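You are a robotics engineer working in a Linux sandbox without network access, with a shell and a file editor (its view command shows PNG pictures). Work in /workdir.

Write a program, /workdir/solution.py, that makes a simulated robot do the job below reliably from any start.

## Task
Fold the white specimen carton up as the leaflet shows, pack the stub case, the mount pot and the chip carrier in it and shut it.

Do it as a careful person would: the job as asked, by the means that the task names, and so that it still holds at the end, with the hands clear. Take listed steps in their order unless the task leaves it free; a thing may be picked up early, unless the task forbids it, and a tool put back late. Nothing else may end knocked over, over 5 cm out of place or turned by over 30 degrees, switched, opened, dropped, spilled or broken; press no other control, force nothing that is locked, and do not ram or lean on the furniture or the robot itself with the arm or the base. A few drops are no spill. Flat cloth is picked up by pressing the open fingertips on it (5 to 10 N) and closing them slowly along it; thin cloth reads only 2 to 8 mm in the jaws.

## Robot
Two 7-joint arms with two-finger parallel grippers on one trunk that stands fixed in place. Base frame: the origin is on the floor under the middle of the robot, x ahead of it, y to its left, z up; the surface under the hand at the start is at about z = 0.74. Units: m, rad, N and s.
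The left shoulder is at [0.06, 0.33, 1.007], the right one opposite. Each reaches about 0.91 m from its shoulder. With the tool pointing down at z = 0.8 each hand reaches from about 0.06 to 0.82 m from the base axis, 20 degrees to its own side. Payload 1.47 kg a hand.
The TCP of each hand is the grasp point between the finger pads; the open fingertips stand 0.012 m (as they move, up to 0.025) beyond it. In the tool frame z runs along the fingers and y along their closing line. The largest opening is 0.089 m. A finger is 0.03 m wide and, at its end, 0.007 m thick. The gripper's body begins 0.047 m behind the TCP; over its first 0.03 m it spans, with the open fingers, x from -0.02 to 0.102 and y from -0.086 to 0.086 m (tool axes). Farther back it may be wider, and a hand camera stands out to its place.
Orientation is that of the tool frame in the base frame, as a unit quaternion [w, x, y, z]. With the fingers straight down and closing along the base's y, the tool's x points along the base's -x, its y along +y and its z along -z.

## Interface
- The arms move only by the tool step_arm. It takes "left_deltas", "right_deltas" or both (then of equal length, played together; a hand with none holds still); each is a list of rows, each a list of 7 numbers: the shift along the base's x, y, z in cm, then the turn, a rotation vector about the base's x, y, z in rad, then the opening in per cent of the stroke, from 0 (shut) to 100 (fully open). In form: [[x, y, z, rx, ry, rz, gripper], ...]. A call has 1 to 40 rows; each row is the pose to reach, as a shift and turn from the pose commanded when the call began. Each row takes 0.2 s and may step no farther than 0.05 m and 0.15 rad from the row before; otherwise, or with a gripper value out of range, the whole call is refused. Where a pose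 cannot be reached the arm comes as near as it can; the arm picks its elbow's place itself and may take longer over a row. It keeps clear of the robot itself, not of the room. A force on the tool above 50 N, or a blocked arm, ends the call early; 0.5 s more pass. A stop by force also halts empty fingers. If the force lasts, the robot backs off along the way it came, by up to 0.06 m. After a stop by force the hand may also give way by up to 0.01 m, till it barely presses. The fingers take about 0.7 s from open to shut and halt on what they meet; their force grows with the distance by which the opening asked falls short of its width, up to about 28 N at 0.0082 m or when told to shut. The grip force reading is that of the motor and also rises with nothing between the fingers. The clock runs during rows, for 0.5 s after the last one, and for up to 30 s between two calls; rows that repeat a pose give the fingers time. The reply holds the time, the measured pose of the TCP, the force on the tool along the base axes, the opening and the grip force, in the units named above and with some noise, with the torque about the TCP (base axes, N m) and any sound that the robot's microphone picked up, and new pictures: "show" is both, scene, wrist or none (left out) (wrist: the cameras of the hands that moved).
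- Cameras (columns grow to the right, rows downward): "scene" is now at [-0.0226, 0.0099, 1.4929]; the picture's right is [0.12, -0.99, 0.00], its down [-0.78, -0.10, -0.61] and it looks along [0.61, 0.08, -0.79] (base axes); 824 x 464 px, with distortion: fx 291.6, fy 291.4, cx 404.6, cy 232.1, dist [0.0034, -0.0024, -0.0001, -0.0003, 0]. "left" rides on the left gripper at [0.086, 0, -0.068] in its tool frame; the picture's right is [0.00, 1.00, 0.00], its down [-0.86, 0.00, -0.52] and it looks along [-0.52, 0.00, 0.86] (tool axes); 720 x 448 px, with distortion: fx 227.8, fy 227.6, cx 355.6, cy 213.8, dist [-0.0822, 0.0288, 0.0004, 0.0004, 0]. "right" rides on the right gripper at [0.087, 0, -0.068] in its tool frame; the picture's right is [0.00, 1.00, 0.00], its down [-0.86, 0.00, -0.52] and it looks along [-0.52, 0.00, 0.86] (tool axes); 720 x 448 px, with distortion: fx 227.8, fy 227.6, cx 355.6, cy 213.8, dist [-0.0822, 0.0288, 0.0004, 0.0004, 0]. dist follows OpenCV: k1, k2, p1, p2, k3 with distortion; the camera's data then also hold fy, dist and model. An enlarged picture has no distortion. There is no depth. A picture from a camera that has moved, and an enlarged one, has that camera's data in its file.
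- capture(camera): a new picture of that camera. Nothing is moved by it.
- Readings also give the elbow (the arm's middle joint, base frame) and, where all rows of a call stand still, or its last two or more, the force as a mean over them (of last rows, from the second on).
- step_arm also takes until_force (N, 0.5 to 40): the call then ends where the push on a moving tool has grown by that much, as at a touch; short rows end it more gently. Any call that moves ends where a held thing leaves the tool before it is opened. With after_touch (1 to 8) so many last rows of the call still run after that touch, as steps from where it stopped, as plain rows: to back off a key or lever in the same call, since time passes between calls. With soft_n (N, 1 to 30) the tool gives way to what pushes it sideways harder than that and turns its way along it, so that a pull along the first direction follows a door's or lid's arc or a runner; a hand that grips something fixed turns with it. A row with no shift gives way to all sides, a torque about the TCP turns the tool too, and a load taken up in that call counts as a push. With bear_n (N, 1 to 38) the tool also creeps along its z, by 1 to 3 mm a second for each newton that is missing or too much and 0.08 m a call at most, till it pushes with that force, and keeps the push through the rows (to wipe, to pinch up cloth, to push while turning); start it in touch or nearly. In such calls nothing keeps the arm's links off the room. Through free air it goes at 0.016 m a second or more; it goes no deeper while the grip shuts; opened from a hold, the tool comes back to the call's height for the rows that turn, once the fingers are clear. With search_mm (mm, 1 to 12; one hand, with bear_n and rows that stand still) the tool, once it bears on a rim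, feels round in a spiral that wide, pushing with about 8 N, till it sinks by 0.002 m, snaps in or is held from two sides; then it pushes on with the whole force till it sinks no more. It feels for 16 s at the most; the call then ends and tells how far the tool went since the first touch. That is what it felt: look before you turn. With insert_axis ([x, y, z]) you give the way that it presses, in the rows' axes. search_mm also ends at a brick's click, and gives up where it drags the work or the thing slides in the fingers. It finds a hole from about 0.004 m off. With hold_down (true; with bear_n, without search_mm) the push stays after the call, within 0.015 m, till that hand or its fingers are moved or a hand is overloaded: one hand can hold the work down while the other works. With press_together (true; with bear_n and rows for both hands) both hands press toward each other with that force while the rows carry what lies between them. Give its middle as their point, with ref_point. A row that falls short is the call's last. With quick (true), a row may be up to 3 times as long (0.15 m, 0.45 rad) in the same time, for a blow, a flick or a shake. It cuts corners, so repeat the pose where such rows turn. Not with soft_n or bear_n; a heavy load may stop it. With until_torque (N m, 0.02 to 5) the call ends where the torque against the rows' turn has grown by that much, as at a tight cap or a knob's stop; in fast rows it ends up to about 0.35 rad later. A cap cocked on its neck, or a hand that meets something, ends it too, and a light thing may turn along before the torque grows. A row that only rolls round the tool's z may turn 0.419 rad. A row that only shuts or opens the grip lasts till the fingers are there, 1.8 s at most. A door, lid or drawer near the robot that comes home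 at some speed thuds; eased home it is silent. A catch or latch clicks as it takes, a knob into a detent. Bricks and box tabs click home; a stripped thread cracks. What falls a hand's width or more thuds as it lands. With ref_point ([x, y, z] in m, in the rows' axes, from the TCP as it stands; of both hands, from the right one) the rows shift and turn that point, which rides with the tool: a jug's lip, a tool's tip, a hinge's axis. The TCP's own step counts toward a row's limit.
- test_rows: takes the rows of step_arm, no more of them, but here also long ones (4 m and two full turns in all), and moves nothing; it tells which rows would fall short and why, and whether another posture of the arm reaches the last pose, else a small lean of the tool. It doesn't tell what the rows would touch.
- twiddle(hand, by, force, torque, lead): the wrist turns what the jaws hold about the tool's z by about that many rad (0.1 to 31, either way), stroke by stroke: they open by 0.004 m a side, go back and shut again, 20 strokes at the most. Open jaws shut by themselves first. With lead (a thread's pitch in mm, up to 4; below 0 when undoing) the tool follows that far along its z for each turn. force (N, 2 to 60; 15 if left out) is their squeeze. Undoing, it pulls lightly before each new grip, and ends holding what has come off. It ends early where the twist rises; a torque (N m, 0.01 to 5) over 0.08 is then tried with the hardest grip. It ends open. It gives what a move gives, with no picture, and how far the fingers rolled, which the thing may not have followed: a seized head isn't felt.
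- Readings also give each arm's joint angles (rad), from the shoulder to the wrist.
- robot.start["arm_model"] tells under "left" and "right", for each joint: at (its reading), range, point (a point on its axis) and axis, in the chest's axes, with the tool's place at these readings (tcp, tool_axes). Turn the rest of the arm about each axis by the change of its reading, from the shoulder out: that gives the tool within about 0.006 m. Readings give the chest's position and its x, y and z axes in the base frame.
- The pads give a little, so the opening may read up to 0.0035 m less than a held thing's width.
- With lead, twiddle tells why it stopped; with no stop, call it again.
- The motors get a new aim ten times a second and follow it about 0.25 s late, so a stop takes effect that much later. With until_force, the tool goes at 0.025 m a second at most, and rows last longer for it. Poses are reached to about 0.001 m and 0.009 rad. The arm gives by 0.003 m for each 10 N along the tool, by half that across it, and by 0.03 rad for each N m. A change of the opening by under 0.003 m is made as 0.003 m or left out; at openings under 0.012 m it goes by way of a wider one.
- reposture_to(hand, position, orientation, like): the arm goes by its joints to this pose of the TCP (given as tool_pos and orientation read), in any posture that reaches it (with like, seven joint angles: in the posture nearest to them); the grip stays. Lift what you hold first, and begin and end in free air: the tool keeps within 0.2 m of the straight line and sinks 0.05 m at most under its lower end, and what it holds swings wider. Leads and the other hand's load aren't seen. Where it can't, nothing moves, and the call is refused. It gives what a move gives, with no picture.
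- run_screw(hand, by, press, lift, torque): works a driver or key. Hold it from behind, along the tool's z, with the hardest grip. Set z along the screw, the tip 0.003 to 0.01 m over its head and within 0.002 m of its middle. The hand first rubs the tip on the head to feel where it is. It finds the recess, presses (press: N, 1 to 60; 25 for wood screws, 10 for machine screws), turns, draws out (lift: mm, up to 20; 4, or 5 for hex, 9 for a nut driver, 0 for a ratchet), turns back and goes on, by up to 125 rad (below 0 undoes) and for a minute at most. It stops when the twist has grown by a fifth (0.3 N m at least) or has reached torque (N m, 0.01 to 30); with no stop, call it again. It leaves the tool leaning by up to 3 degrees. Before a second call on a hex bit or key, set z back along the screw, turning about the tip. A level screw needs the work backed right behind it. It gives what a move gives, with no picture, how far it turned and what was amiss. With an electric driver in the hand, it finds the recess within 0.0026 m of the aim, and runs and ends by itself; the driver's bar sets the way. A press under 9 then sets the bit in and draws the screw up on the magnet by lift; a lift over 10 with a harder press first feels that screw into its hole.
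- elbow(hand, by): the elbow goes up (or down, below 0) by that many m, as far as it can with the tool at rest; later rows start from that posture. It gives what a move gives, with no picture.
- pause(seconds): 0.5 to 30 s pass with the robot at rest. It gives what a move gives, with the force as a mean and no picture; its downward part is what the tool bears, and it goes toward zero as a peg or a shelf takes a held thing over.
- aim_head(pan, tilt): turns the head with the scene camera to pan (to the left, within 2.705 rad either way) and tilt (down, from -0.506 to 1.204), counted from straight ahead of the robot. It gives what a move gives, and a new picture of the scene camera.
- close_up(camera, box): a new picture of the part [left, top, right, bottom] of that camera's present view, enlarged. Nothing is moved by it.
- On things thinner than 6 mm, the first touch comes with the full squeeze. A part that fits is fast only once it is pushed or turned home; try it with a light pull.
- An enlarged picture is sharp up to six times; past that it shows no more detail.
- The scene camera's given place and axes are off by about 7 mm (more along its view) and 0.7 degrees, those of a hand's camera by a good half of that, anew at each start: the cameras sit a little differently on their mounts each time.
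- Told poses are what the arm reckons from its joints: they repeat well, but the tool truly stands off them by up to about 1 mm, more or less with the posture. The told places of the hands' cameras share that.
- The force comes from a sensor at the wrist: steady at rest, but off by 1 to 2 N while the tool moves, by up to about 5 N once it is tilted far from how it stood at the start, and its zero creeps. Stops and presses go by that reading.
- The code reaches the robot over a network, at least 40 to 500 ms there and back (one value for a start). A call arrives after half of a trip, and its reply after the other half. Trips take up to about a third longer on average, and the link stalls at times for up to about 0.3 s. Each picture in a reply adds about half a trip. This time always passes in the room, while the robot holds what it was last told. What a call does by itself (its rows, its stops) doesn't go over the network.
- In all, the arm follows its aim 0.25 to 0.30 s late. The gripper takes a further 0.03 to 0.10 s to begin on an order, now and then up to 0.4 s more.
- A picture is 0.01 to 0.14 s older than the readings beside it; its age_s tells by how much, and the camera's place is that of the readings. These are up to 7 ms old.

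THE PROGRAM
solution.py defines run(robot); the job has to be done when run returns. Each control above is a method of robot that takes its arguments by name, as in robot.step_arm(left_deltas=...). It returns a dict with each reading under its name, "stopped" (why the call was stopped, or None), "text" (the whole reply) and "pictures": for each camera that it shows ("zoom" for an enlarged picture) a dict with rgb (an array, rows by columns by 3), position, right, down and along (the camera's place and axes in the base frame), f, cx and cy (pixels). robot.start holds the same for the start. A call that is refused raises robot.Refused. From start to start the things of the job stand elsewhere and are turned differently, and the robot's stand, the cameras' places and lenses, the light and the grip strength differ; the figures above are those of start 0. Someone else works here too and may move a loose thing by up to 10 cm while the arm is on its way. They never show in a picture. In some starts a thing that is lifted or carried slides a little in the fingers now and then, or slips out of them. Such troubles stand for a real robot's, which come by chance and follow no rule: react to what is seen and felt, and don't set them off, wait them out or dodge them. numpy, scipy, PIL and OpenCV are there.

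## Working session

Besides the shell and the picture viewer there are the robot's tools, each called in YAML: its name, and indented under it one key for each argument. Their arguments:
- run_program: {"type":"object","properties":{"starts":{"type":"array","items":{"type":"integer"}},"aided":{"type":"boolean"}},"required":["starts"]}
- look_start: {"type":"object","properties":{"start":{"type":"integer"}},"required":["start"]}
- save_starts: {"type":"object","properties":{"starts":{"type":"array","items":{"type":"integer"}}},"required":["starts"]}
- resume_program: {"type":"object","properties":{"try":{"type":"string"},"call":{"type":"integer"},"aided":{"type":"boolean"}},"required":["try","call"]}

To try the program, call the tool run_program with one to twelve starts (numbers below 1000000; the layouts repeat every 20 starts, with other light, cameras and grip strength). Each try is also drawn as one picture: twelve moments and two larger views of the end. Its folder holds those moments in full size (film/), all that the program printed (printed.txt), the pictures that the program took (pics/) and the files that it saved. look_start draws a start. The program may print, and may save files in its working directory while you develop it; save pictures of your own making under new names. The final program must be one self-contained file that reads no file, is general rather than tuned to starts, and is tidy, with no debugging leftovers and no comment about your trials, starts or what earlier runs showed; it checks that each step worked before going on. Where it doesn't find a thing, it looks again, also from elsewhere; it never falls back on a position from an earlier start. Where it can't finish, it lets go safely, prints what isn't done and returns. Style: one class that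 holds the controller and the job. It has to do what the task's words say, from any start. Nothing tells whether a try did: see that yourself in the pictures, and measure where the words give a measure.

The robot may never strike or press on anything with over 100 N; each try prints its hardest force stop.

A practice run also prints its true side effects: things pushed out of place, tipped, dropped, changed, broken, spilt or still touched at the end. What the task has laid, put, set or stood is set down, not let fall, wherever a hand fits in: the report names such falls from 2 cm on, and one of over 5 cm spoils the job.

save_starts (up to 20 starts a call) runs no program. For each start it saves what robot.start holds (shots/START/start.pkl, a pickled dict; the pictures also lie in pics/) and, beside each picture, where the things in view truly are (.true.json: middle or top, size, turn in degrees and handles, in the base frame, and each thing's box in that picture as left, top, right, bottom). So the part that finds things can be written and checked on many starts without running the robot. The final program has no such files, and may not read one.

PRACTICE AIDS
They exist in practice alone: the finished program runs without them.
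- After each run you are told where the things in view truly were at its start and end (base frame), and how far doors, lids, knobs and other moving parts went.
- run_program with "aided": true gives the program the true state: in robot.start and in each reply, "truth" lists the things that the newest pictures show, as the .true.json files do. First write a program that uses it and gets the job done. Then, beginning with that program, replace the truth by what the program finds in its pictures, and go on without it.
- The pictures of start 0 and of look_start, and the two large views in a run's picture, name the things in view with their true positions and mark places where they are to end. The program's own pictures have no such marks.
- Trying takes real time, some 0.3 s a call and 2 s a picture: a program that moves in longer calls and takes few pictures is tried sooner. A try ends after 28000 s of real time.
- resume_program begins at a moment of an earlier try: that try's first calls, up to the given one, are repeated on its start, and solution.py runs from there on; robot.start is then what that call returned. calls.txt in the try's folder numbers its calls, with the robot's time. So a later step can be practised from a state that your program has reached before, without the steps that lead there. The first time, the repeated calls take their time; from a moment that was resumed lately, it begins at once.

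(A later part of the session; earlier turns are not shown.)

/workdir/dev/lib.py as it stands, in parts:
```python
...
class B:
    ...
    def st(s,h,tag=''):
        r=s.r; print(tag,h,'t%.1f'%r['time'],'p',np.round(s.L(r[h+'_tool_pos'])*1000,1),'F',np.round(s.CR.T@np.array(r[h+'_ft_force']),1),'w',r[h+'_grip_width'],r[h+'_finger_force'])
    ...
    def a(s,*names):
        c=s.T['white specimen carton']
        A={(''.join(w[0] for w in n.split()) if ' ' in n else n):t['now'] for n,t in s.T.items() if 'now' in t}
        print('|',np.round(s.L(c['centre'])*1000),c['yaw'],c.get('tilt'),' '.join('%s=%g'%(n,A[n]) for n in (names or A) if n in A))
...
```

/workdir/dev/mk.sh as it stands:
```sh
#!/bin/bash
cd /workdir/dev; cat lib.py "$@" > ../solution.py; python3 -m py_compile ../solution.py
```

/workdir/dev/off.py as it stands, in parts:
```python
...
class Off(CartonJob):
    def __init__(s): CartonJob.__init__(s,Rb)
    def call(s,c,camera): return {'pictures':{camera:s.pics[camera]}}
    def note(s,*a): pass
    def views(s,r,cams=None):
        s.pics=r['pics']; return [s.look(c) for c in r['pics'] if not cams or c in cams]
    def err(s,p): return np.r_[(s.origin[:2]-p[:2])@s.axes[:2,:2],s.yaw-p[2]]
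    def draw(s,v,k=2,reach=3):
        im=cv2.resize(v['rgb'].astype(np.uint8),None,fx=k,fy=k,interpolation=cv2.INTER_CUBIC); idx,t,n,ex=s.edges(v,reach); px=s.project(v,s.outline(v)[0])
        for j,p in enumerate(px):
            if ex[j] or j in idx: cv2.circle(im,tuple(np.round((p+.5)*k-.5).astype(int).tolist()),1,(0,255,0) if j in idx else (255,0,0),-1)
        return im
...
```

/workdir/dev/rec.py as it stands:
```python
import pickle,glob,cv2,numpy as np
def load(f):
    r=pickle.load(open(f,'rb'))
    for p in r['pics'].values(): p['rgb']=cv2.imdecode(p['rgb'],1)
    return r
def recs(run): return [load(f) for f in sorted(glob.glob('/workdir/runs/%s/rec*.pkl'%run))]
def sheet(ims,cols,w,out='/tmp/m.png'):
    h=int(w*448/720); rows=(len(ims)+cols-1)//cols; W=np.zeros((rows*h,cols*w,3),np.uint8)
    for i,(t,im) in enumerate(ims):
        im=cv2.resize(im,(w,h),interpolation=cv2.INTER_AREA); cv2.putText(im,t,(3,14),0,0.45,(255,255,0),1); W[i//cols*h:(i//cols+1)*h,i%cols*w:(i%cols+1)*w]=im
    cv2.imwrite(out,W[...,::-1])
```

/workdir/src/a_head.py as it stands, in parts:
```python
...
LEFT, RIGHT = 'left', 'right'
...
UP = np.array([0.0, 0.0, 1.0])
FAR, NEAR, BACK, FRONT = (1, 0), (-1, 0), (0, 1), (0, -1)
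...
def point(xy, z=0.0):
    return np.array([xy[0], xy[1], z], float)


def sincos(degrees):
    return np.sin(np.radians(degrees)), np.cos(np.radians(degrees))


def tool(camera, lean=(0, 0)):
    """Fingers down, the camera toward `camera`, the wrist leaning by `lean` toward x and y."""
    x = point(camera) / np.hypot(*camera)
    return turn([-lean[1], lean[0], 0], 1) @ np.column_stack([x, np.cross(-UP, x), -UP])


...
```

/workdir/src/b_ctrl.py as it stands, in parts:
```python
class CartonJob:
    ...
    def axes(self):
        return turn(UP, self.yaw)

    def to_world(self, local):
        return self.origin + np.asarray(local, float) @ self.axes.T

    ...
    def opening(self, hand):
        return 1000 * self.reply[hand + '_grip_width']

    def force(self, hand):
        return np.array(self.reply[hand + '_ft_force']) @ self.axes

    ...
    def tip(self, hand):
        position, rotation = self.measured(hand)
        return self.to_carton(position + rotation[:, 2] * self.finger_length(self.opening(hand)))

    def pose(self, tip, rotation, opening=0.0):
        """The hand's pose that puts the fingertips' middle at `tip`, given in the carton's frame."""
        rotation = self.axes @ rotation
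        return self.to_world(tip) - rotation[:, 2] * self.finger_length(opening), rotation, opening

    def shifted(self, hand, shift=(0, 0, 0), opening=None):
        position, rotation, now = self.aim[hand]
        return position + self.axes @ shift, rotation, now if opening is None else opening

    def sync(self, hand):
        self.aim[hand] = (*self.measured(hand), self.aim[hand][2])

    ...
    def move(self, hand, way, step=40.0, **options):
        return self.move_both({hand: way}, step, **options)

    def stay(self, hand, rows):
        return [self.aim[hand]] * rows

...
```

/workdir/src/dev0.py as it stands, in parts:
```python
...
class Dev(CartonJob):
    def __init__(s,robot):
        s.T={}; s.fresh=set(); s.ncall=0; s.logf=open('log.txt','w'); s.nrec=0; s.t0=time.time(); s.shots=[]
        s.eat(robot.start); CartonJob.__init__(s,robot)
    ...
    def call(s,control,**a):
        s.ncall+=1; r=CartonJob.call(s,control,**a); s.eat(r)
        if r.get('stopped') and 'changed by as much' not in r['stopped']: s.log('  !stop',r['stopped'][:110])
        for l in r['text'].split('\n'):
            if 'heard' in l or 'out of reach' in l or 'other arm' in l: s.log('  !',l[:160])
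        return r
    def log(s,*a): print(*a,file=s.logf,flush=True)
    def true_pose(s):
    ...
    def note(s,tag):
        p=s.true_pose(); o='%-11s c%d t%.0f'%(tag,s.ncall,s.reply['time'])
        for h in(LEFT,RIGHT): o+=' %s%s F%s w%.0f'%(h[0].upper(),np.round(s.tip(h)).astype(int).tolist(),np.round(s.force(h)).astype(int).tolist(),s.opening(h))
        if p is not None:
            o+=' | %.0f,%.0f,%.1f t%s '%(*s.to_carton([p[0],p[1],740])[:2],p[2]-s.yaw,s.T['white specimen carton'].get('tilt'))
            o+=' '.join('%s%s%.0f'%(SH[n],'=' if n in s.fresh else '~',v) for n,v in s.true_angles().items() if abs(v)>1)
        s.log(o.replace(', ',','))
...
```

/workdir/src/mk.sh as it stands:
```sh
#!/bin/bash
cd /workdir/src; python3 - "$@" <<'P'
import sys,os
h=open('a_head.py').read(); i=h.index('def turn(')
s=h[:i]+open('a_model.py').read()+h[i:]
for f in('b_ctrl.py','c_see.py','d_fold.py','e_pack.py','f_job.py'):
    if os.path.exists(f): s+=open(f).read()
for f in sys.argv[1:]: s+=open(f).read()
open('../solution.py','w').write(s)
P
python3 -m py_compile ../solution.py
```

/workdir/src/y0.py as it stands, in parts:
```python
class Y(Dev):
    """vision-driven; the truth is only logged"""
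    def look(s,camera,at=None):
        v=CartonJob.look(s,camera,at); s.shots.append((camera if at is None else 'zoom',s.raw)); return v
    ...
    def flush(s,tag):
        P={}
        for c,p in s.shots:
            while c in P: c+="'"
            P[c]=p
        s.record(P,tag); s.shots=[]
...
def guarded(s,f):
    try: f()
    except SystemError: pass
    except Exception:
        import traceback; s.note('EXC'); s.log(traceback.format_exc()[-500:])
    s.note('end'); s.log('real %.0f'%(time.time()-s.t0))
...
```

```bash
cd /workdir; cat > dev/sum.sh <<'P'
#!/bin/bash
# sum.sh RUN : one-line-per-step digest
for f in /workdir/runs/$1*/log.txt; do echo "== $f"; grep -v -E "^ (deep|eased)|held thing" $f | sed -E 's/ t[0-9]+ L\[.*\| / /; s/ (ns|fs|nfe|ffe|nbe|fbe|fw|wt|iw|bw|lid|lf|nw|fwg)[=~]-?[0-9]+//g; s/, /,/g; s/^ +//; s/  +/ /g; s/ t0 ?$//; s/ +$//' | tr '\n' '|' | sed 's/|#/\n#/g'; echo; done
P
chmod +x dev/sum.sh; dev/sum.sh 051
```

```text
== /workdir/runs/051_start0/log.txt
# find the blank and lay it out c0|fit r1 q0.79 [-0.3,-4.5,-0.2]|table c8 0,-4,0.0|fit r2 q0.77 [0.3,-1.1,0.0]|spot r3 stub [-0.1,-0.1,-0.3] tilt 0|spot r3 moun [-0.8,0.0,0.0] tilt 0|spot r3 chip [-0.6,-0.8,-0.1] tilt 0|costs 6.7 0.4 [438. -98. 0.] c27 0,-1,0.0|fit r4 q0.79 [0.2,-1.1,0.0]|dragged c38 12,6,-0.5|fit r5 q0.63 [-0.2,-1.2,-0.3]|costs 0.4 0.4 [438. -98. 0.] c40 -0,-1,-0.3
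# fold the far side c40|fit r6 q0.60 [0.5,-1.1,-0.2]|fit r7 q0.38 [0.5,-1.4,-0.1]|FAILED the carton is not where it was c51 2,-3,-0.1|fit r8 q0.96 [0.1,-0.7,-0.1]|spot r9 stub [-0.1,0.0,0.0] tilt 0|spot r9 moun [-0.9,-0.1,0.0] tilt 0|spot r9 chip [0.0,-1.0,-0.6] tilt 0|costs 0.0 0.0 [438. -98. 0.] c59 0,-1,-0.1|fit r10 q0.57 [0.6,-1.0,-0.0]|fit r11 q0.46 [0.5,-1.2,-0.1]|FAILED the carton is not where it was c69 2,-2,-0.2|fit r12 q0.97 [0.1,-0.6,-0.1]|spot r13 stub [-0.4,-0.0,0.7] tilt 0|spot r13 moun [-0.7,-0.0,0.0] tilt 0|spot r13 chip [-0.2,-1.0,-0.2] tilt 0|costs 0.0 0.0 [444. -98. 0.] c77 0,-1,-0.1|fit r14 q0.46 [0.6,-0.8,-0.1]|FAILED the carton is not where it was c81 -0,-0,-0.1|end c81 -0,-0,-0.1|real 314|
== /workdir/runs/051_start12/log.txt
# find the blank and lay it out c0|fit r1 q0.97 [10.6,-5.2,0.2]|table c8 11,-5,0.1|fit r2 q0.95 [-0.5,-1.1,-0.1]|spot r3 stub [0.8,0.1,-1.1] tilt 0|spot r3 moun [0.1,-0.5,0.0] tilt 0|spot r3 chip [0.4,-0.4,-0.5] tilt 0|costs 18.4 0.3 [498. -98. 0.] c27 -1,-1,-0.1|fit r4 q0.90 [-0.0,-1.1,-0.0]|dragged c38 14,-2,2.4|fit r5 q0.84 [-0.3,-1.5,0.1]|costs 0.6 0.4 [438. -98. 0.] c40 -0,-1,0.1
# fold the far side c40|fit r6 q0.68 [0.4,-1.1,-0.1]|fit r7 q0.72 [0.3,-1.2,-0.3]|angle r8 far side 74 true 72.4|far side c63 -1,-1,-0.7
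# fold the near side c63|fit r9 q0.79 [-0.9,-1.1,-0.2]|fit r10 q0.68 [-0.3,-0.5,-0.2]|! left hand out of reach,approached as far as the arm can: row 17 (row 17: the arm would meet the robot's body; short by 0.001 m and 0.0 rad)|angle r11 near side 1 true 0.0|FAILED the near side rests at 1 degrees c88 -2,-1,-0.3|fit r12 q0.99 [0.0,-0.9,-0.1]|spot r13 stub [0.8,0.2,-1.0] tilt 0|spot r13 moun [-0.2,-0.3,0.0] tilt 0|spot r13 chip [0.4,-0.2,-1.0] tilt 0|costs 0.7 0.4 [438. -98. 0.] c96 0,-1,-0.1|fit r14 q0.76 [-0.7,-0.6,-0.1]|fit r15 q0.75 [-0.2,-0.3,-0.2]|! left hand out of reach,approached as far as the arm can: row 18 (row 18: the arm would meet the robot's body; short by 0.0 m and 0.0 rad)|angle r16 near side 1 true 0.0|FAILED the near side rests at 1 degrees c118 -2,-1,-0.3|fit r17 q0.99 [-0.4,-1.2,-0.2]|spot r18 stub [0.5,0.2,-0.9] tilt 0|spot r18 moun [-0.1,-0.5,0.0] tilt 0|spot r18 chip [0.5,-0.3,-0.5] tilt 0|costs 0.7 0.4 [438. -98. 0.] c126 -0,-1,-0.2|fit r19 q0.78 [-0.8,-0.9,-0.1]|fit r20 q0.80 [-0.2,-0.3,-0.3]|angle r21 near side 70 true 71.1|near side c148 -1,-1,-0.2
# fold the front ears c148|fit r22 q0.97 [-0.1,-0.9,-0.0]|fit r23 q0.63 [-0.4,-0.6,-0.1]|ear c164 -1,-1,-0.2|angle r24 far front ear 87 true 88.3|fit r25 q0.67 [-1.0,-0.6,-0.2]|ear c174 -1,-1,-0.2|angle r26 near front ear 84 true 85.5
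# fold the back ears c179|fit r27 q0.89 [0.1,-0.9,-0.2]|fit r28 q0.52 [0.6,-0.0,0.0]|ear c194 2,-0,-0.6|angle r29 far back ear 95 true 93.8|fit r30 q0.69 [0.3,-0.4,-0.1]|ear c204 -2,0,0.8|angle r31 near back ear 94 true 93.9
# roll the front wall over and lock its tabs c209|fit r32 q0.80 [-0.1,-1.2,-0.1]|fit r33 q0.80 [-0.0,-1.6,-0.2]|front up c231 0,-1,-0.2|squared c233 0,-0,-0.0|closed c234 0,1,-0.0|opened c235 0,1,-0.0|tilted c236 0,1,-0.0|150 c237 0,1,-0.1|held c243 1,-2,-0.1|low c244 1,-2,-0.1|pinch 9.1 c245 1,-2,-0.0|turned c247 3,-0,-0.0|press 0 c254 3,-1,0.3|loose 13.1 c255 3,-1,0.3|gap 9.1 28 c256 2,-0,0.5|! heard: click,click|loose 13.1 c257 2,-1,0.7|free c258 2,-1,0.7|clicked 2 c261 2,-1,0.7
# fold the lid's far wing c261|fit r34 q0.74 [-0.1,-0.8,0.1]|fit r35 q0.70 [-0.2,-0.6,-0.1]|angle r36 far wing 92 true 90.4|far wing c286 0,-2,0.5
# fold the lid's near wing c286|fit r37 q0.69 [-0.9,-1.7,-0.3]|fit r38 q0.63 [-0.6,-2.0,-0.3]|angle r39 near wing 88 true 89.0|near wing c311 -1,-2,-0.1
# fold the lid's flap c311|fit r40 q0.75 [-0.0,-1.1,0.1]|fit r41 q0.80 [-0.7,-1.4,-0.1]|angle r42 flap 73 true 70.9|flap c336 -2,-2,-0.1
# pack the stub case c336|fit r43 q0.67 [0.3,1.1,-0.2]|spot r44 stub [0.3,0.1,-0.3] tilt 0|seen [ -0. -0. -179.] c344 0,1,-0.2|spot r45 stub [0.7,0.1,0.0] tilt 0|seen [ 0. -0. 0.] c346 0,1,-0.2|gripped c349 0,1,-0.2|carried c351 0,1,-0.2|fit r46 q0.57 [0.5,1.0,-0.2]|down c354 0,1,-0.2|spot r47 stub [-0.7,2.4,0.1] tilt 0|packed c357 0,1,-0.2
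# pack the mount pot c357|fit r48 q0.72 [-0.3,-0.3,-0.3]|spot r49 moun [0.2,0.1,0.0] tilt 0|seen [ 0. 1. 20.] c364 -0,-0,-0.1|spot r50 moun False [np.float64(3.3)]|FAILED the mount pot is not where it was c366 -0,-0,-0.1|end c366 -0,-0,-0.1|real 1643|
== /workdir/runs/051_start13/log.txt
# find the blank and lay it out c0|fit r1 q0.78 [2.4,-3.4,-0.7]|table c8 3,-3,-0.6|fit r2 q0.96 [-0.1,-1.2,0.0]|spot r3 stub [0.6,-0.8,0.8] tilt 0|spot r3 moun [-0.5,-0.8,0.0] tilt 0|spot r3 chip [0.4,-0.6,0.6] tilt 0|costs 47.6 0.0 [438. -98. 0.] c27 -0,-1,0.0|fit r4 q0.79 [0.2,-1.4,0.0]|dragged c38 26,-20,3.9|fit r5 q0.85 [-0.1,-1.3,0.0]|costs 0.2 0.0 [438. -98. 0.] c40 -0,-1,0.0
# fold the far side c40|fit r6 q0.75 [0.5,-1.7,-0.2]|fit r7 q0.72 [0.1,-1.3,-0.3]|angle r8 far side 75 true 72.8|far side c63 -1,-0,-0.6
# fold the near side c63|fit r9 q0.69 [-0.1,-0.9,-0.2]|fit r10 q0.52 [0.0,-1.8,0.0]|! left hand out of reach,approached as far as the arm can: row 17 (row 17: the arm would meet the robot's body; short by 0.002 m and 0.0 rad)|angle r11 near side 1 true 0.0|FAILED the near side rests at 1 degrees c88 -1,-2,0.2|fit r12 q0.99 [0.4,-1.0,-0.0]|spot r13 stub [1.0,-0.9,0.2] tilt 0|spot r13 moun [-0.5,-0.6,0.0] tilt 0|spot r13 chip [0.5,-0.6,0.4] tilt 0|costs 0.2 0.0 [438. -98. 0.] c96 0,-1,-0.0|fit r14 q0.67 [-0.3,-1.1,-0.0]|fit r15 q0.44 [0.1,-1.1,-0.3]|FAILED the carton is not where it was c106 1,-1,0.0|fit r16 q0.99 [0.3,-1.1,-0.1]|spot r17 stub [1.1,-0.8,0.3] tilt 0|spot r17 moun [-0.5,-0.6,0.0] tilt 0|spot r17 chip [0.5,-0.5,0.4] tilt 0|costs 0.2 0.0 [438. -98. 0.] c114 0,-1,-0.1|fit r18 q0.57 [-0.2,-1.2,-0.1]|fit r19 q0.51 [-0.6,-0.7,0.1]|angle r20 near side 72 true 73.0|near side c136 -1,-1,-0.1
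# fold the front ears c136|fit r21 q0.87 [-0.3,-1.2,-0.0]|fit r22 q0.74 [0.1,-0.7,-0.1]|ear c152 0,-1,-0.1|angle r23 far front ear 85 true 87.2|fit r24 q0.72 [-0.3,-0.8,-0.2]|ear c162 -0,-1,-0.1|angle r25 near front ear 85 true 86.5
# fold the back ears c167|fit r26 q0.83 [0.4,-0.8,-0.0]|fit r27 q0.55 [0.5,0.0,0.0]|ear c182 2,-0,-0.2|angle r28 far back ear 96 true 95.0|fit r29 q0.58 [-0.1,-1.2,0.1]|ear c192 -2,-1,0.6|angle r30 near back ear 96 true 94.4
# roll the front wall over and lock its tabs c197|fit r31 q0.78 [0.2,-1.2,-0.1]|fit r32 q0.77 [0.5,-1.1,-0.1]|front up c219 1,-0,0.0|squared c221 1,-0,-0.1|closed c222 1,1,0.0|opened c223 1,1,0.0|tilted c224 1,1,0.0|150 c225 1,-1,-0.1|held c231 1,-3,-0.4|low c232 1,-3,-0.4|pinch 9.6 c233 1,-3,-0.2|turned c235 2,-0,-0.2|press 0 c242 2,-1,0.1 t1|! heard: click,click|loose 12.5 c243 2,-1,0.2|free c244 2,-1,0.2|clicked 2 c247 2,-1,0.2
# fold the lid's far wing c247|fit r33 q0.82 [0.2,-1.2,-0.0]|fit r34 q0.68 [-0.5,-1.1,-0.2]|angle r35 far wing 93 true 91.4|far wing c272 0,-1,0.4
# fold the lid's near wing c272|fit r36 q0.72 [-0.5,-1.6,-0.2]|fit r37 q0.69 [0.0,-1.7,-0.1]|angle r38 near wing 92 true 92.4|near wing c297 0,-2,-0.0
# fold the lid's flap c297|fit r39 q0.75 [-0.6,-1.1,-0.1]|fit r40 q0.61 [0.3,-1.0,0.1]|angle r41 flap 73 true 71.6|flap c322 -0,-2,0.3
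# pack the stub case c322|fit r42 q0.73 [0.2,1.0,-0.2]|spot r43 stub [0.2,0.2,0.1] tilt 0|seen [-1. 1. -0.] c330 0,1,-0.2|spot r44 stub [0.1,-0.2,0.0] tilt 0|seen [-0. -0. -0.] c332 0,1,-0.2|gripped c335 0,1,-0.0|carried c337 0,1,-0.2|fit r45 q0.89 [0.3,0.7,-0.2]|down c340 1,1,-0.1|spot r46 stub [-0.1,1.1,0.9] tilt 0|packed c343 0,1,-0.0
# pack the mount pot c343|fit r47 q0.71 [0.1,1.0,-0.0]|spot r48 moun [-0.2,0.9,0.0] tilt 0|seen [ 0. 2. -1100.] c349 0,1,-0.1|spot r49 moun [0.1,0.5,0.0] tilt 0|seen [ 0. -0. -40.] c351 0,1,-0.0|gripped c354 0,1,-0.0|carried c356 0,1,-0.0|fit r50 q0.76 [0.3,1.3,-0.1]|down c359 0,1,-0.1|spot r51 moun [-0.7,3.8,0.0] tilt 0|packed c362 0,1,-0.1
# pack the chip carrier c362|fit r52 q0.70 [0.1,-0.8,0.0]|spot r53 chip [-0.3,0.7,-0.4] tilt 0|seen [ -1. 1. -91.] c368 0,-1,0.0|spot r54 chip [-0.2,0.9,-0.5] tilt 0|seen [ 0. 0. -0.] c370 0,-1,0.0|gripped c373 0,-1,0.0|carried c375 0,-1,0.0|fit r55 q0.63 [0.4,-0.3,0.1]|down c378 0,-0,0.0|spot r56 chip [-0.8,2.9,-0.8] tilt 0|packed c381 0,-0,0.1
# shut the lid c381|fit r57 q0.56 [-0.3,-0.7,-0.1]|fit r58 q0.62 [0.0,-0.6,-0.1]|lid raised c396 -1,-0,-0.3|back up c399 -1,-0,-0.1|lid 70 c400 -1,-0,-0.0|rolled c401 -1,-0,-0.4|lid 84 c402 -1,-0,-0.4|lid 90 c404 -1,-1,-0.5|angle r59 lid 93 true 94.1|shut c411 -1,-0,0.0|end c411 -1,-0,0.0|real 2166|
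== /workdir/runs/051_start8/log.txt
# find the blank and lay it out c0|fit r1 q0.99 [0.7,-12.4,-0.2]|table c8 1,-12,-0.2|fit r2 q0.90 [0.6,0.3,-0.1]|spot r3 stub [-0.5,-1.5,1.2] tilt 0|spot r3 moun [-1.9,-1.5,0.0] tilt 0|spot r3 chip [0.2,-2.3,1.0] tilt 0|costs 39.0 0.9 [360. -98. 3.] c27 1,0,-0.1|fit r4 q0.89 [0.8,-0.2,-0.1]|dragged c38 -1,-7,-3.2|fit r5 q0.81 [1.0,-0.6,0.0]|costs 9.6 0.7 [366. -82. 0.] c40 1,-1,0.0|fit r6 q0.81 [1.2,-0.5,0.0]|dragged c51 2,-4,-0.3|fit r7 q0.86 [0.7,-0.3,-0.1]|costs 3.6 0.7 [366. -82. 0.] c53 1,-0,-0.1|fit r8 q0.87 [0.8,-0.2,-0.1]|dragged c64 2,-3,-0.3|fit r9 q0.81 [1.0,-0.4,-0.1]
# fold the far side c66|fit r10 q0.46 [1.1,-0.7,-0.1]|FAILED the carton is not where it was c71 1,-0,-0.1|fit r11 q0.99 [0.9,0.0,-0.2]|spot r12 stub [-0.5,-1.8,0.8] tilt 0|spot r12 moun [-1.7,-1.4,0.0] tilt 0|spot r12 chip [-0.3,-2.1,1.1] tilt 0|costs 5.5 0.7 [366. -74. 0.] c78 1,0,-0.2|fit r13 q0.85 [0.9,-0.6,-0.1]|dragged c89 3,-4,-0.3|fit r14 q0.90 [0.7,-0.7,-0.1]|costs 1.6 0.7 [366. -74. 0.] c91 1,-1,-0.1|fit r15 q0.52 [0.7,-1.4,-0.2]|fit r16 q0.49 [0.7,0.5,-0.0]|FAILED the carton is not where it was c102 1,-2,0.0|fit r17 q0.99 [0.9,0.0,-0.2]|spot r18 stub [-0.6,-2.0,0.5] tilt 0|spot r18 moun [-1.5,-1.5,0.0] tilt 0|spot r18 chip [0.1,-2.6,1.0] tilt 0|costs 1.9 0.7 [366. -74. 0.] c110 1,0,-0.2|fit r19 q0.54 [1.0,-1.0,-0.1]|fit r20 q0.57 [0.6,1.1,-0.1]|angle r21 far side -1 true 0.0|FAILED the far side rests at -1 degrees c132 -0,1,-0.3|end c132 -0,1,-0.3|real 606|
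```

```bash
cd /workdir; grep -h -A0 -E "^ (deep|eased)" runs/051_start{12,13,8}/log.txt | grep deep | cut -c1-150 | sed -E 's/ (nfe|ffe|nbe|fbe|fw|wt|iw)[=~]-?[0-9]+//g'; sed -n 70,84p runs/051_start13/calls.txt | cut -c1-250; ls runs/051_start13 | grep -v -E "rec|state"
```

```text
 deep       c58 t104 L[-50,0,8] F[-4,0,30] w0 R[61,0,26] F[5,0,4] w0 | -0,-2,-0.5 t0 fs=138
 deep       c83 t149 L[-57,1,22] F[1,-1,0] w0 R[49,0,8] F[3,1,30] w0 | -1,-0,-0.1 t0 fs=72
 deep       c113 t202 L[-57,0,21] F[0,-1,0] w0 R[49,0,8] F[3,1,31] w0 | -1,-0,-0.2 t0 fs=72
 deep       c143 t256 L[-61,-1,24] F[-6,0,4] w0 R[49,-1,8] F[4,2,29] w0 | -0,-0,-0.3 t0 ns=136 fs=72
 deep       c281 t519 L[57,220,6] F[-1,2,5] w0 R[-68,219,7] F[-4,1,30] w0 | 1,0,0.4 t0 ns=89 fs=89 nw=2 
 deep       c306 t568 L[55,220,8] F[4,-2,29] w0 R[-58,223,6] F[-5,-1,7] w0 | -1,-2,-0.3 t0 ns=89 fs=89 n
 deep       c331 t615 L[-1,268,17] F[-1,4,1] w0 R[0,142,2] F[0,-3,29] w0 | -1,-1,-0.1 t0 ns=89 fs=89 lf=
 deep       c58 t121 L[-51,2,9] F[-3,0,30] w0 R[61,-1,26] F[4,-2,4] w0 | -1,-1,-0.3 t0 fs=137
 deep       c83 t175 L[-57,0,21] F[0,0,0] w0 R[50,-1,8] F[3,3,31] w0 | -0,-2,0.2 t0 fs=73
 deep       c131 t270 L[-60,-2,24] F[-6,2,5] w0 R[49,-1,8] F[4,3,30] w0 | -1,-1,0.1 t0 ns=138 fs=73
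 deep       c267 t572 L[58,219,6] F[2,1,5] w0 R[-67,220,7] F[-6,0,31] w0 | 1,-0,0.2 t0 ns=90 fs=90 nw=1 
 deep       c292 t626 L[56,220,8] F[4,-2,30] w0 R[-57,221,5] F[-5,0,7] w0 | 1,-2,-0.0 t0 ns=90 fs=90 nw=
 deep       c317 t679 L[0,268,17] F[-1,3,2] w0 R[0,141,2] F[-1,-1,30] w0 | 0,-1,0.1 t0 ns=90 fs=90 lf=13
 deep       c127 t254 L[-50,2,8] F[-2,1,30] w0 R[57,0,22] F[0,0,0] w0 | 1,1,0.0 t0 
70 145.0 s capture
71 146.9 s step_arm
72 148.4 s step_arm
73 150.2 s step_arm
74 152.7 s step_arm
75 153.1 s capture
76 153.7 s capture
77 155.6 s step_arm
78 157.2 s step_arm
79 159.4 s step_arm
80 160.9 s step_arm
81 165.5 s step_arm
82 167.0 s step_arm
83 174.8 s step_arm
84 180.9 s step_arm
calls.txt
film
film.png
log.txt
pics
printed.txt
solution.py
```

```bash
cd /workdir/src; python3 - <<'P'
s=open('dev0.py').read()
s=s.replace("        return r\n    def log(","""        if control=='step_arm':
            o=' '.join('%s%s F%s w%.1f'%(h[0].upper(),np.round(s.tip(h),1).tolist(),np.round(s.force(h),1).tolist(),s.opening(h)) for h in(LEFT,RIGHT) if h+'_deltas' in a or h in s.pressing)
            print(('c%d t%.1f '%(s.ncall,r['time'])+o+' '+' '.join('%s=%s'%(k[:5],v) for k,v in a.items() if k in('bear_n','until_force'))).replace(', ',','),file=s.tracef,flush=True)
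        return r
    def log(""").replace("s.logf=open('log.txt','w');","s.logf=open('log.txt','w'); s.tracef=open('trace.txt','w');").replace("def log(s,*a): print(*a,file=s.logf,flush=True)","def log(s,*a): print(*a,file=s.logf,flush=True); print('   ',*a,file=s.tracef,flush=True)")
open('dev0.py','w').write(s)
P
cat > ../dev/embed.py <<'P'
# embed.py RUN NCALL -> src/st.py : state saved at the start of a step (or est of rec: rNN)
import sys,pickle,base64,zlib,numpy as np
run,c=sys.argv[1:3]
S=pickle.load(open('/workdir/runs/%s/state%03d.pkl'%(run,int(c)),'rb'))
if len(sys.argv)>3:
    r=pickle.load(open('/workdir/runs/%s/rec%03d.pkl'%(run,int(sys.argv[3])),'rb')); S['origin'],S['yaw'],S['angles']=r['est']
for k in('support','room'): S[k]=np.clip(S[k],-120,120).astype(np.int8)
open('/workdir/src/st.py','w').write('import base64,zlib\ndef restore(s,aim=True):\n    S=pickle.loads(zlib.decompress(base64.b64decode(%r)))\n    for k in("support","room"): S[k]=S[k].astype(np.float32)\n    if not aim: del S["aim"]\n    s.__dict__.update(S); s.ncall=%d\n'%(base64.b64encode(zlib.compress(pickle.dumps(S))).decode(),int(c)))
P
python3 ../dev/embed.py 051_start13 63 10
cat > y1.py <<'P'
def run(robot):
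    s=Y(robot); restore(s,False); s.ncall=76
    def f():
        s.aim[LEFT]=(*s.aim[LEFT][:2],0); s.aim[RIGHT]=(*s.aim[RIGHT][:2],0); s.pressing[RIGHT]=np.zeros(3)
        hand=LEFT; hinge,out,length,rotation=point((-81.5,0)),point(NEAR),49,tool(FRONT)
        def see(t): s.look(LEFT); s.flush(t); s.note(t)
        def beside(radius,z): return s.pose(hinge+out*(radius+6)+UP*z,rotation)
        s.move(hand,[beside(length+4,8)]); s.move(hand,[beside(length+4,-2)],until_force=2)
        z=s.tip(hand)[2]; z=z-2.5 if z>-1.5 else -2
        s.move(hand,[beside(length+4,z),beside(length-2,z)],step=2.5)
        push=dict(bear_n=14,insert_axis=(-s.axes@out).tolist())
        s.move(hand,s.stay(hand,3),**push); s.log(s.reply['text'][:600])
        arc=[length*(UP*a-out*(1-c)) for a,c in zip(*sincos(np.linspace(0,50,21)[1:]))]
        s.move(hand,[s.shifted(hand,x) for x in arc],**push); s.log(s.reply['text'][:600]); see('arc')
        s.move(hand,[s.shifted(hand,30*out)],step=10); s.sync(hand); see('off')
    guarded(s,f)
P
./mk.sh dev0.py y0.py st.py y1.py
```

```text
(no output)
```

resume_program:
  try: "051_start13"
  call: 76
  aided: true

```text
start 13: the program ran to its end; ended at 168 s after 8 calls; force stops 0; side effects: post box is still touched; picture: runs/052_start13/film.png
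truly, at the start (base frame, m): white specimen carton middle [0.603, -0.215, 0.741], turned 25.0 degrees; stub case middle [0.748, -0.017, 0.75], turned -81.0 degrees; white specimen carton inside top [0.602, -0.213, 0.743], turned 25.0 degrees; mount pot middle [0.61, 0.181, 0.75], turned 155.0 degrees; chip carrier middle [0.67, 0.084, 0.749], turned 23.0 degrees; white specimen carton lid flap middle [0.476, 0.059, 0.741], turned to -0.0 degrees (shut 90.0, open 0.0); white specimen carton left side middle [0.507, -0.259, 0.741], turned to -0.0 degrees (shut 90.0, open 0.0); white specimen carton left back ear middle [0.463, -0.164, 0.741], turned to 0.0 degrees (shut 90.0, open 0.0); white specimen carton left front ear middle [0.553, -0.357, 0.741], turned to -0.0 degrees (shut 90.0, open 0.0); white specimen carton lid middle [0.516, -0.028, 0.741], turned to 0.0 degrees (shut 90.0, open 0.0); white specimen carton right lid wing middle [0.601, 0.015, 0.741], turned to 0.0 degrees (shut 90.0, open 0.0); white specimen carton left lid wing middle [0.428, -0.065, 0.741], turned to 0.0 degrees (shut 90.0, open 0.0); white specimen carton back wall middle [0.559, -0.119, 0.741], turned to 0.0 degrees (shut 90.0, open 0.0); white specimen carton front wall middle [0.648, -0.311, 0.741], turned to -0.0 degrees (shut 90.0, open 0.0); white specimen carton wall top middle [0.659, -0.335, 0.741], turned to 0.0 degrees (shut 90.0, open 0.0); white specimen carton inner wall middle [0.671, -0.36, 0.741], turned to 0.0 degrees (shut 90.0, open 0.0)
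truly, at the end (base frame, m): white specimen carton middle [0.467, -0.121, 0.741], turned 4.0 degrees; stub case middle [0.748, -0.017, 0.75], turned -81.0 degrees; white specimen carton inside top [0.467, -0.119, 0.743], turned 4.0 degrees; mount pot middle [0.61, 0.181, 0.75], turned 155.0 degrees; chip carrier middle [0.67, 0.084, 0.749], turned 23.0 degrees; white specimen carton right side middle [0.555, -0.115, 0.765], turned to 72.8 degrees (shut 90.0, open 0.0); white specimen carton left side middle [0.361, -0.127, 0.742], turned to 0.0 degrees (shut 90.0, open 0.0); white specimen carton right front ear middle [0.563, -0.222, 0.764], turned to -1.2 degrees (shut 90.0, open 0.0); white specimen carton front wall middle [0.474, -0.226, 0.742], turned to 0.0 degrees (shut 90.0, open 0.0); white specimen carton left back ear middle [0.355, -0.023, 0.742], turned to 0.1 degrees (shut 90.0, open 0.0); white specimen carton right back ear middle [0.549, -0.01, 0.764], turned to -1.2 degrees (shut 90.0, open 0.0); white specimen carton left front ear middle [0.369, -0.235, 0.742], turned to 0.0 degrees (shut 90.0, open 0.0); white specimen carton back wall middle [0.46, -0.015, 0.741], turned to 0.0 degrees (shut 90.0, open 0.0); white specimen carton wall top middle [0.475, -0.253, 0.742], turned to -0.0 degrees (shut 90.0, open 0.0); white specimen carton inner wall middle [0.477, -0.28, 0.742], turned to 0.0 degrees (shut 90.0, open 0.0); white specimen carton left lid wing middle [0.358, 0.082, 0.742], turned to 0.1 degrees (shut 90.0, open 0.0)
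truly, parts that move: white specimen carton lid flap turns from 90 (shut) to 0 (open) degrees: -0 at the start, -0 to 0.1 on the way, 0.1 at the end; white specimen carton left side turns from 90 (shut) to 0 (open) degrees: -0 at the start, -0 to -0 on the way, 0 at the end; white specimen carton left back ear turns from 90 (shut) to 0 (open) degrees: 0 at the start, 0 to 0.1 on the way, 0.1 at the end; white specimen carton left front ear turns from 90 (shut) to 0 (open) degrees: -0 at the start, -0 to -0 on the way, 0 at the end; white specimen carton lid turns from 90 (shut) to 0 (open) degrees: 0 at the start, 0 to 0 on the way, -0 at the end; white specimen carton right lid wing turns from 90 (shut) to 0 (open) degrees: 0 at the start, 0 to 0.1 on the way, 0.1 at the end; white specimen carton left lid wing turns from 90 (shut) to 0 (open) degrees: 0 at the start, 0 to 0.1 on the way, 0.1 at the end; white specimen carton back wall turns from 90 (shut) to 0 (open) degrees: 0 at the start, 0 to 0 on the way, 0 at the end
```

```bash
cd /workdir; cat runs/052*/trace.txt | cut -c1-330 | grep -v -E "^(left|right|chest|head|time)"
```

```text
c77 t155.4 L[-140.4,-0.6,8.2] F[0.6,0.1,0.3] w0.0 R[50.5,-1.4,8.1] F[3.8,3.7,30.5] w0.0 
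c78 t157.1 L[-144.0,-0.4,-1.3] F[-2.0,-0.9,-0.2] w0.0 R[50.4,-1.4,8.1] F[3.9,3.6,30.0] w0.0 until=2
c79 t159.2 L[-144.4,-0.6,-2.0] F[-15.5,4.3,7.6] w0.0 R[50.4,-1.4,8.1] F[4.4,3.5,29.5] w0.0 
c80 t160.7 L[-144.5,-0.7,-2.0] F[-15.3,5.9,8.0] w0.0 R[50.3,-1.4,8.1] F[4.3,3.4,29.5] w0.0 bear_=14
    time: 160.7
      ! left hand out of reach, approached as far as the arm can: row 17 (row 17: the arm would meet the robot's body; short by 0.001 m and 0.0 rad)
c81 t165.2 L[-56.0,-0.0,29.0] F[0.5,0.3,0.1] w0.0 R[50.3,-1.5,8.1] F[3.4,3.3,30.4] w0.0 bear_=14
    time: 165.2
    arc         c82 t165 L[-56,0,29] F[1,0,0] w0 R[50,-2,8] F[3,3,30] w0 | -0,-2,0.2 t0 fs=73 ffe=-1 fbe=-1
c83 t167.4 L[-85.7,0.4,29.0] F[0.4,0.2,0.2] w0.0 R[50.2,-1.5,8.1] F[3.4,3.4,30.2] w0.0 
    off         c84 t167 L[-86,0,29] F[0,0,0] w0 R[50,-2,8] F[3,3,30] w0 | -0,-2,0.2 t0 fs=73 ffe=-1 fbe=-1
    end         c84 t167 L[-86,0,29] F[0,0,0] w0 R[50,-2,8] F[3,3,30] w0 | -0,-2,0.2 t0 fs=73 ffe=-1 fbe=-1
    real 38
```

```bash
cd /workdir/src; sed -n 117,124p ../runs/051_start8/calls.txt | paste -sd' '; python3 ../dev/embed.py 051_start8 66 20
sed -i 's/s.ncall=76/s.ncall=120/; s/s.pressing\[RIGHT\]/s.pressing[LEFT]/; s/hand=LEFT; hinge,out,length,rotation=point((-81.5,0)),point(NEAR),49,tool(FRONT)/hand=RIGHT; hinge,out,length,rotation=point((81.5,0)),point(FAR),49,tool(BACK)/; s/s.look(LEFT)/s.look(hand)/; s/; s.log(s.reply\[.text.\]\[:600\])//g' y1.py; ./mk.sh dev0.py y0.py st.py y1.py
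```

```text
117 228.5 s step_arm 118 230.5 s step_arm 119 230.9 s capture 120 231.4 s capture 121 234.1 s step_arm 122 235.4 s step_arm 123 237.2 s step_arm 124 238.8 s step_arm
```

resume_program:
  try: "051_start8"
  call: 120
  aided: true

```text
start 8: the program crashed; ended at 245 s after 6 calls; force stops 0; side effects: post box is still touched; post box right side is still touched; picture: runs/053_start8/film.png
truly, at the start (base frame, m): white specimen carton middle [0.347, -0.154, 0.741], turned -17.0 degrees; stub case middle [0.548, 0.106, 0.75], turned -149.0 degrees; white specimen carton inside top [0.347, -0.153, 0.743], turned -17.0 degrees; mount pot middle [0.547, 0.003, 0.75], turned 154.0 degrees; chip carrier middle [0.539, -0.159, 0.749], turned 90.0 degrees; white specimen carton lid flap middle [0.437, 0.134, 0.741], turned to -0.0 degrees (shut 90.0, open 0.0); white specimen carton lid middle [0.409, 0.043, 0.741], turned to 0.0 degrees (shut 90.0, open 0.0); white specimen carton right side middle [0.447, -0.186, 0.741], turned to -0.0 degrees (shut 90.0, open 0.0); white specimen carton right front ear middle [0.415, -0.288, 0.741], turned to -0.0 degrees (shut 90.0, open 0.0); white specimen carton left lid wing middle [0.318, 0.074, 0.741], turned to 0.0 degrees (shut 90.0, open 0.0); white specimen carton right lid wing middle [0.501, 0.017, 0.741], turned to 0.0 degrees (shut 90.0, open 0.0); white specimen carton front wall middle [0.315, -0.255, 0.741], turned to -0.0 degrees (shut 90.0, open 0.0); white specimen carton right back ear middle [0.479, -0.086, 0.741], turned to 0.0 degrees (shut 90.0, open 0.0); white specimen carton wall top middle [0.307, -0.281, 0.741], turned to 0.0 degrees (shut 90.0, open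 0.0); white specimen carton back wall middle [0.378, -0.053, 0.741], turned to 0.0 degrees (shut 90.0, open 0.0); white specimen carton inner wall middle [0.299, -0.307, 0.741], turned to 0.0 degrees (shut 90.0, open 0.0)
truly, at the end (base frame, m): white specimen carton middle [0.369, -0.078, 0.741], turned 0.0 degrees; stub case middle [0.551, 0.112, 0.75], turned -149.0 degrees; white specimen carton inside top [0.369, -0.076, 0.743], turned 0.0 degrees; mount pot middle [0.547, 0.003, 0.75], turned 154.0 degrees; chip carrier middle [0.539, -0.159, 0.749], turned 90.0 degrees; white specimen carton right side middle [0.462, -0.079, 0.763], turned to 60.7 degrees (shut 90.0, open 0.0); white specimen carton left side middle [0.263, -0.077, 0.742], turned to 0.0 degrees (shut 90.0, open 0.0); white specimen carton left back ear middle [0.264, 0.028, 0.742], turned to 0.0 degrees (shut 90.0, open 0.0); white specimen carton back wall middle [0.37, 0.028, 0.741], turned to 0.0 degrees (shut 90.0, open 0.0); white specimen carton right back ear middle [0.463, 0.026, 0.762], turned to 0.0 degrees (shut 90.0, open 0.0); white specimen carton right front ear middle [0.461, -0.186, 0.762], turned to 0.0 degrees (shut 90.0, open 0.0); white specimen carton left front ear middle [0.263, -0.185, 0.742], turned to 0.0 degrees (shut 90.0, open 0.0); white specimen carton front wall middle [0.368, -0.184, 0.742], turned to 0.0 degrees (shut 90.0, open 0.0); white specimen carton wall top middle [0.368, -0.211, 0.742], turned to -0.1 degrees (shut 90.0, open 0.0); white specimen carton inner wall middle [0.368, -0.238, 0.742], turned to 0.0 degrees (shut 90.0, open 0.0); white specimen carton left lid wing middle [0.275, 0.132, 0.742], turned to 0.1 degrees (shut 90.0, open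 0.0)
truly, parts that move: white specimen carton lid flap turns from 90 (shut) to 0 (open) degrees: -0 at the start, -0 to 0.1 on the way, 0.1 at the end; white specimen carton lid turns from 90 (shut) to 0 (open) degrees: 0 at the start, 0 to 0 on the way, -0 at the end; white specimen carton right side turns from 90 (shut) to 0 (open) degrees: -0 at the start, -0 to 60.7 on the way, 60.7 at the end; white specimen carton right front ear turns from 90 (shut) to 0 (open) degrees: -0 at the start, -0 to -0 on the way, 0 at the end; white specimen carton left lid wing turns from 90 (shut) to 0 (open) degrees: 0 at the start, 0 to 0.1 on the way, 0.1 at the end; white specimen carton right lid wing turns from 90 (shut) to 0 (open) degrees: 0 at the start, 0 to 0.1 on the way, 0.1 at the end; white specimen carton front wall turns from 90 (shut) to 0 (open) degrees: -0 at the start, -0 to -0 on the way, 0 at the end; white specimen carton right back ear turns from 90 (shut) to 0 (open) degrees: 0 at the start, 0 to 0 on the way, 0 at the end
Traceback (most recent call last):
  File "solution.py", line 1232, in guarded
    try: f()
         ~^^
  File "solution.py", line 1258, in f
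    s.move(hand,[s.shifted(hand,x) for x in arc],**push); see('arc')
                                                          ~~~^^^^^^^
  File "solution.py", line 1250, in see
    def see(t): s.look(hand); s.flush(t); s.note(t)
                              ~~~~~~~^^^
  File "solution.py", line 1202, in flush
    s.record(P,tag); s.shots=[]
    ~~~~~~~~^^^^^^^
  File "solution.py", line 1188, in record
    pickle.dump(dict(pics=P,pose=s.true_pose(),angles=s.true_angles(),fresh=set(s.fresh),truth=dict(s.T),tag=tag,est=(s.origin.copy(),s.yaw,dict(s.angles)),before=getattr(s,"before",None),places=dict(s.places),mounts=dict(s.mounts),reply={k:v for k,v in s.reply.items() if k not in('pictures','truth')},ncall=s.ncall),open('rec%03d.pkl'%s.nrec,'wb'))
                                 ~~~~~~~~~~~^^
  File "solution.py", line 1168, in true_pose
    if abs(s.T.get('back',{}).get('now',9))<0.5 and abs(s.T['lid']['now'])<0.5: K['lid']=(0,130); K['flap']=(0,283)
                                                        ~~~^^^^^^^
KeyError: 'lid'

During handling of the above exception, another exception occurred:

Traceback (most recent call last):
  File "solution.py", line 1260, in run
    guarded(s,f)
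    ~~~~~~~^^^^^
  File "solution.py", line 1235, in guarded
    import traceback; s.note('EXC'); s.log(traceback.format_exc()[-500:])
                      ~~~~~~^^^^^^^
  File "solution.py", line 1179, in note
    p=s.true_pose(); o='%-11s c%d t%.0f'%(tag,s.ncall,s.reply['time'])
  File "solution.py", line 1168, in true_pose
    if abs(s.T.get('back',{}).get('now',9))<0.5 and abs(s.T['lid']['now'])<0.5: K['lid']=(0,130); K['flap']=(0,283)
                                                        ~~~^^^^^^^
KeyError: 'lid'
```

```bash
cd /workdir; cat runs/053*/trace.txt | cut -c1-200
```

```text
c121 t233.9 L[-49.7,2.0,8.3] F[-1.8,1.2,31.0] w0.0 R[141.4,0.6,7.7] F[0.2,-0.1,0.1] w0.0 
c122 t235.7 L[-49.7,2.0,8.3] F[-1.4,1.2,30.8] w0.0 R[140.9,0.8,-1.7] F[0.4,0.2,0.2] w0.0 until=2
c123 t237.4 L[-49.7,2.0,8.3] F[-1.8,1.0,30.7] w0.0 R[135.9,0.2,-1.6] F[3.0,0.1,0.5] w0.0 
c124 t239.0 L[-49.7,1.9,8.3] F[-1.6,1.0,31.1] w0.0 R[134.9,-0.2,0.8] F[11.7,1.2,-0.4] w0.0 bear_=14
c125 t243.9 L[-50.3,1.9,8.3] F[-3.3,0.1,30.9] w0.0 R[110.2,-0.5,40.1] F[7.9,-1.9,5.0] w0.0 bear_=14
```

```bash
cd /workdir/dev; sed -i "s/abs(s.T\['lid'\]\['now'\])<0.5/abs(s.T.get('lid',{}).get('now',9))<0.5/" ../src/dev0.py; python3 - <<'P'
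s=open('off.py').read()
s=s.replace("def call(s,c,camera): return {'pictures':{camera:s.pics[camera]}}","def call(s,c,camera,box=None): return {'pictures':{camera:s.pic,'zoom':s.pic}}")
s=s.replace("""        s.pics=r['pics']; return [s.look(c) for c in r['pics'] if not cams or c in cams]
""","""        V=[]
        for c,s.pic in r['pics'].items():
            c=c.strip("'")
            if not cams or c in cams: V.append(s.look('scene',s.to_world([[0,0,0],[9,9,9]])) if c=='zoom' else s.look(c))
        return V
    def load(s,r,before=False):
        s.mounts=dict(r['mounts']); e=r['before'] if before else r['est']; s.origin=e[0].copy(); s.yaw=e[1]; s.angles=dict(e[2]); s.loose=set(r['before'][3]); s.places=dict(r['places'])
""")
open('off.py','w').write(s)
P
cat > t7.py <<'P'
from off import *
ims=[]
for run,n in(('051_start0',7),('051_start13',15),('051_start13',57)):
    r=load('/workdir/runs/%s/rec%03d.pkl'%(run,n)); s=Off(); s.load(r)
    ims+=[('%s %d'%(run,n),s.draw(v)) for v in s.views(r)]
sheet(ims,2,900)
P
python3 t7.py
```

```text
(no output)
```

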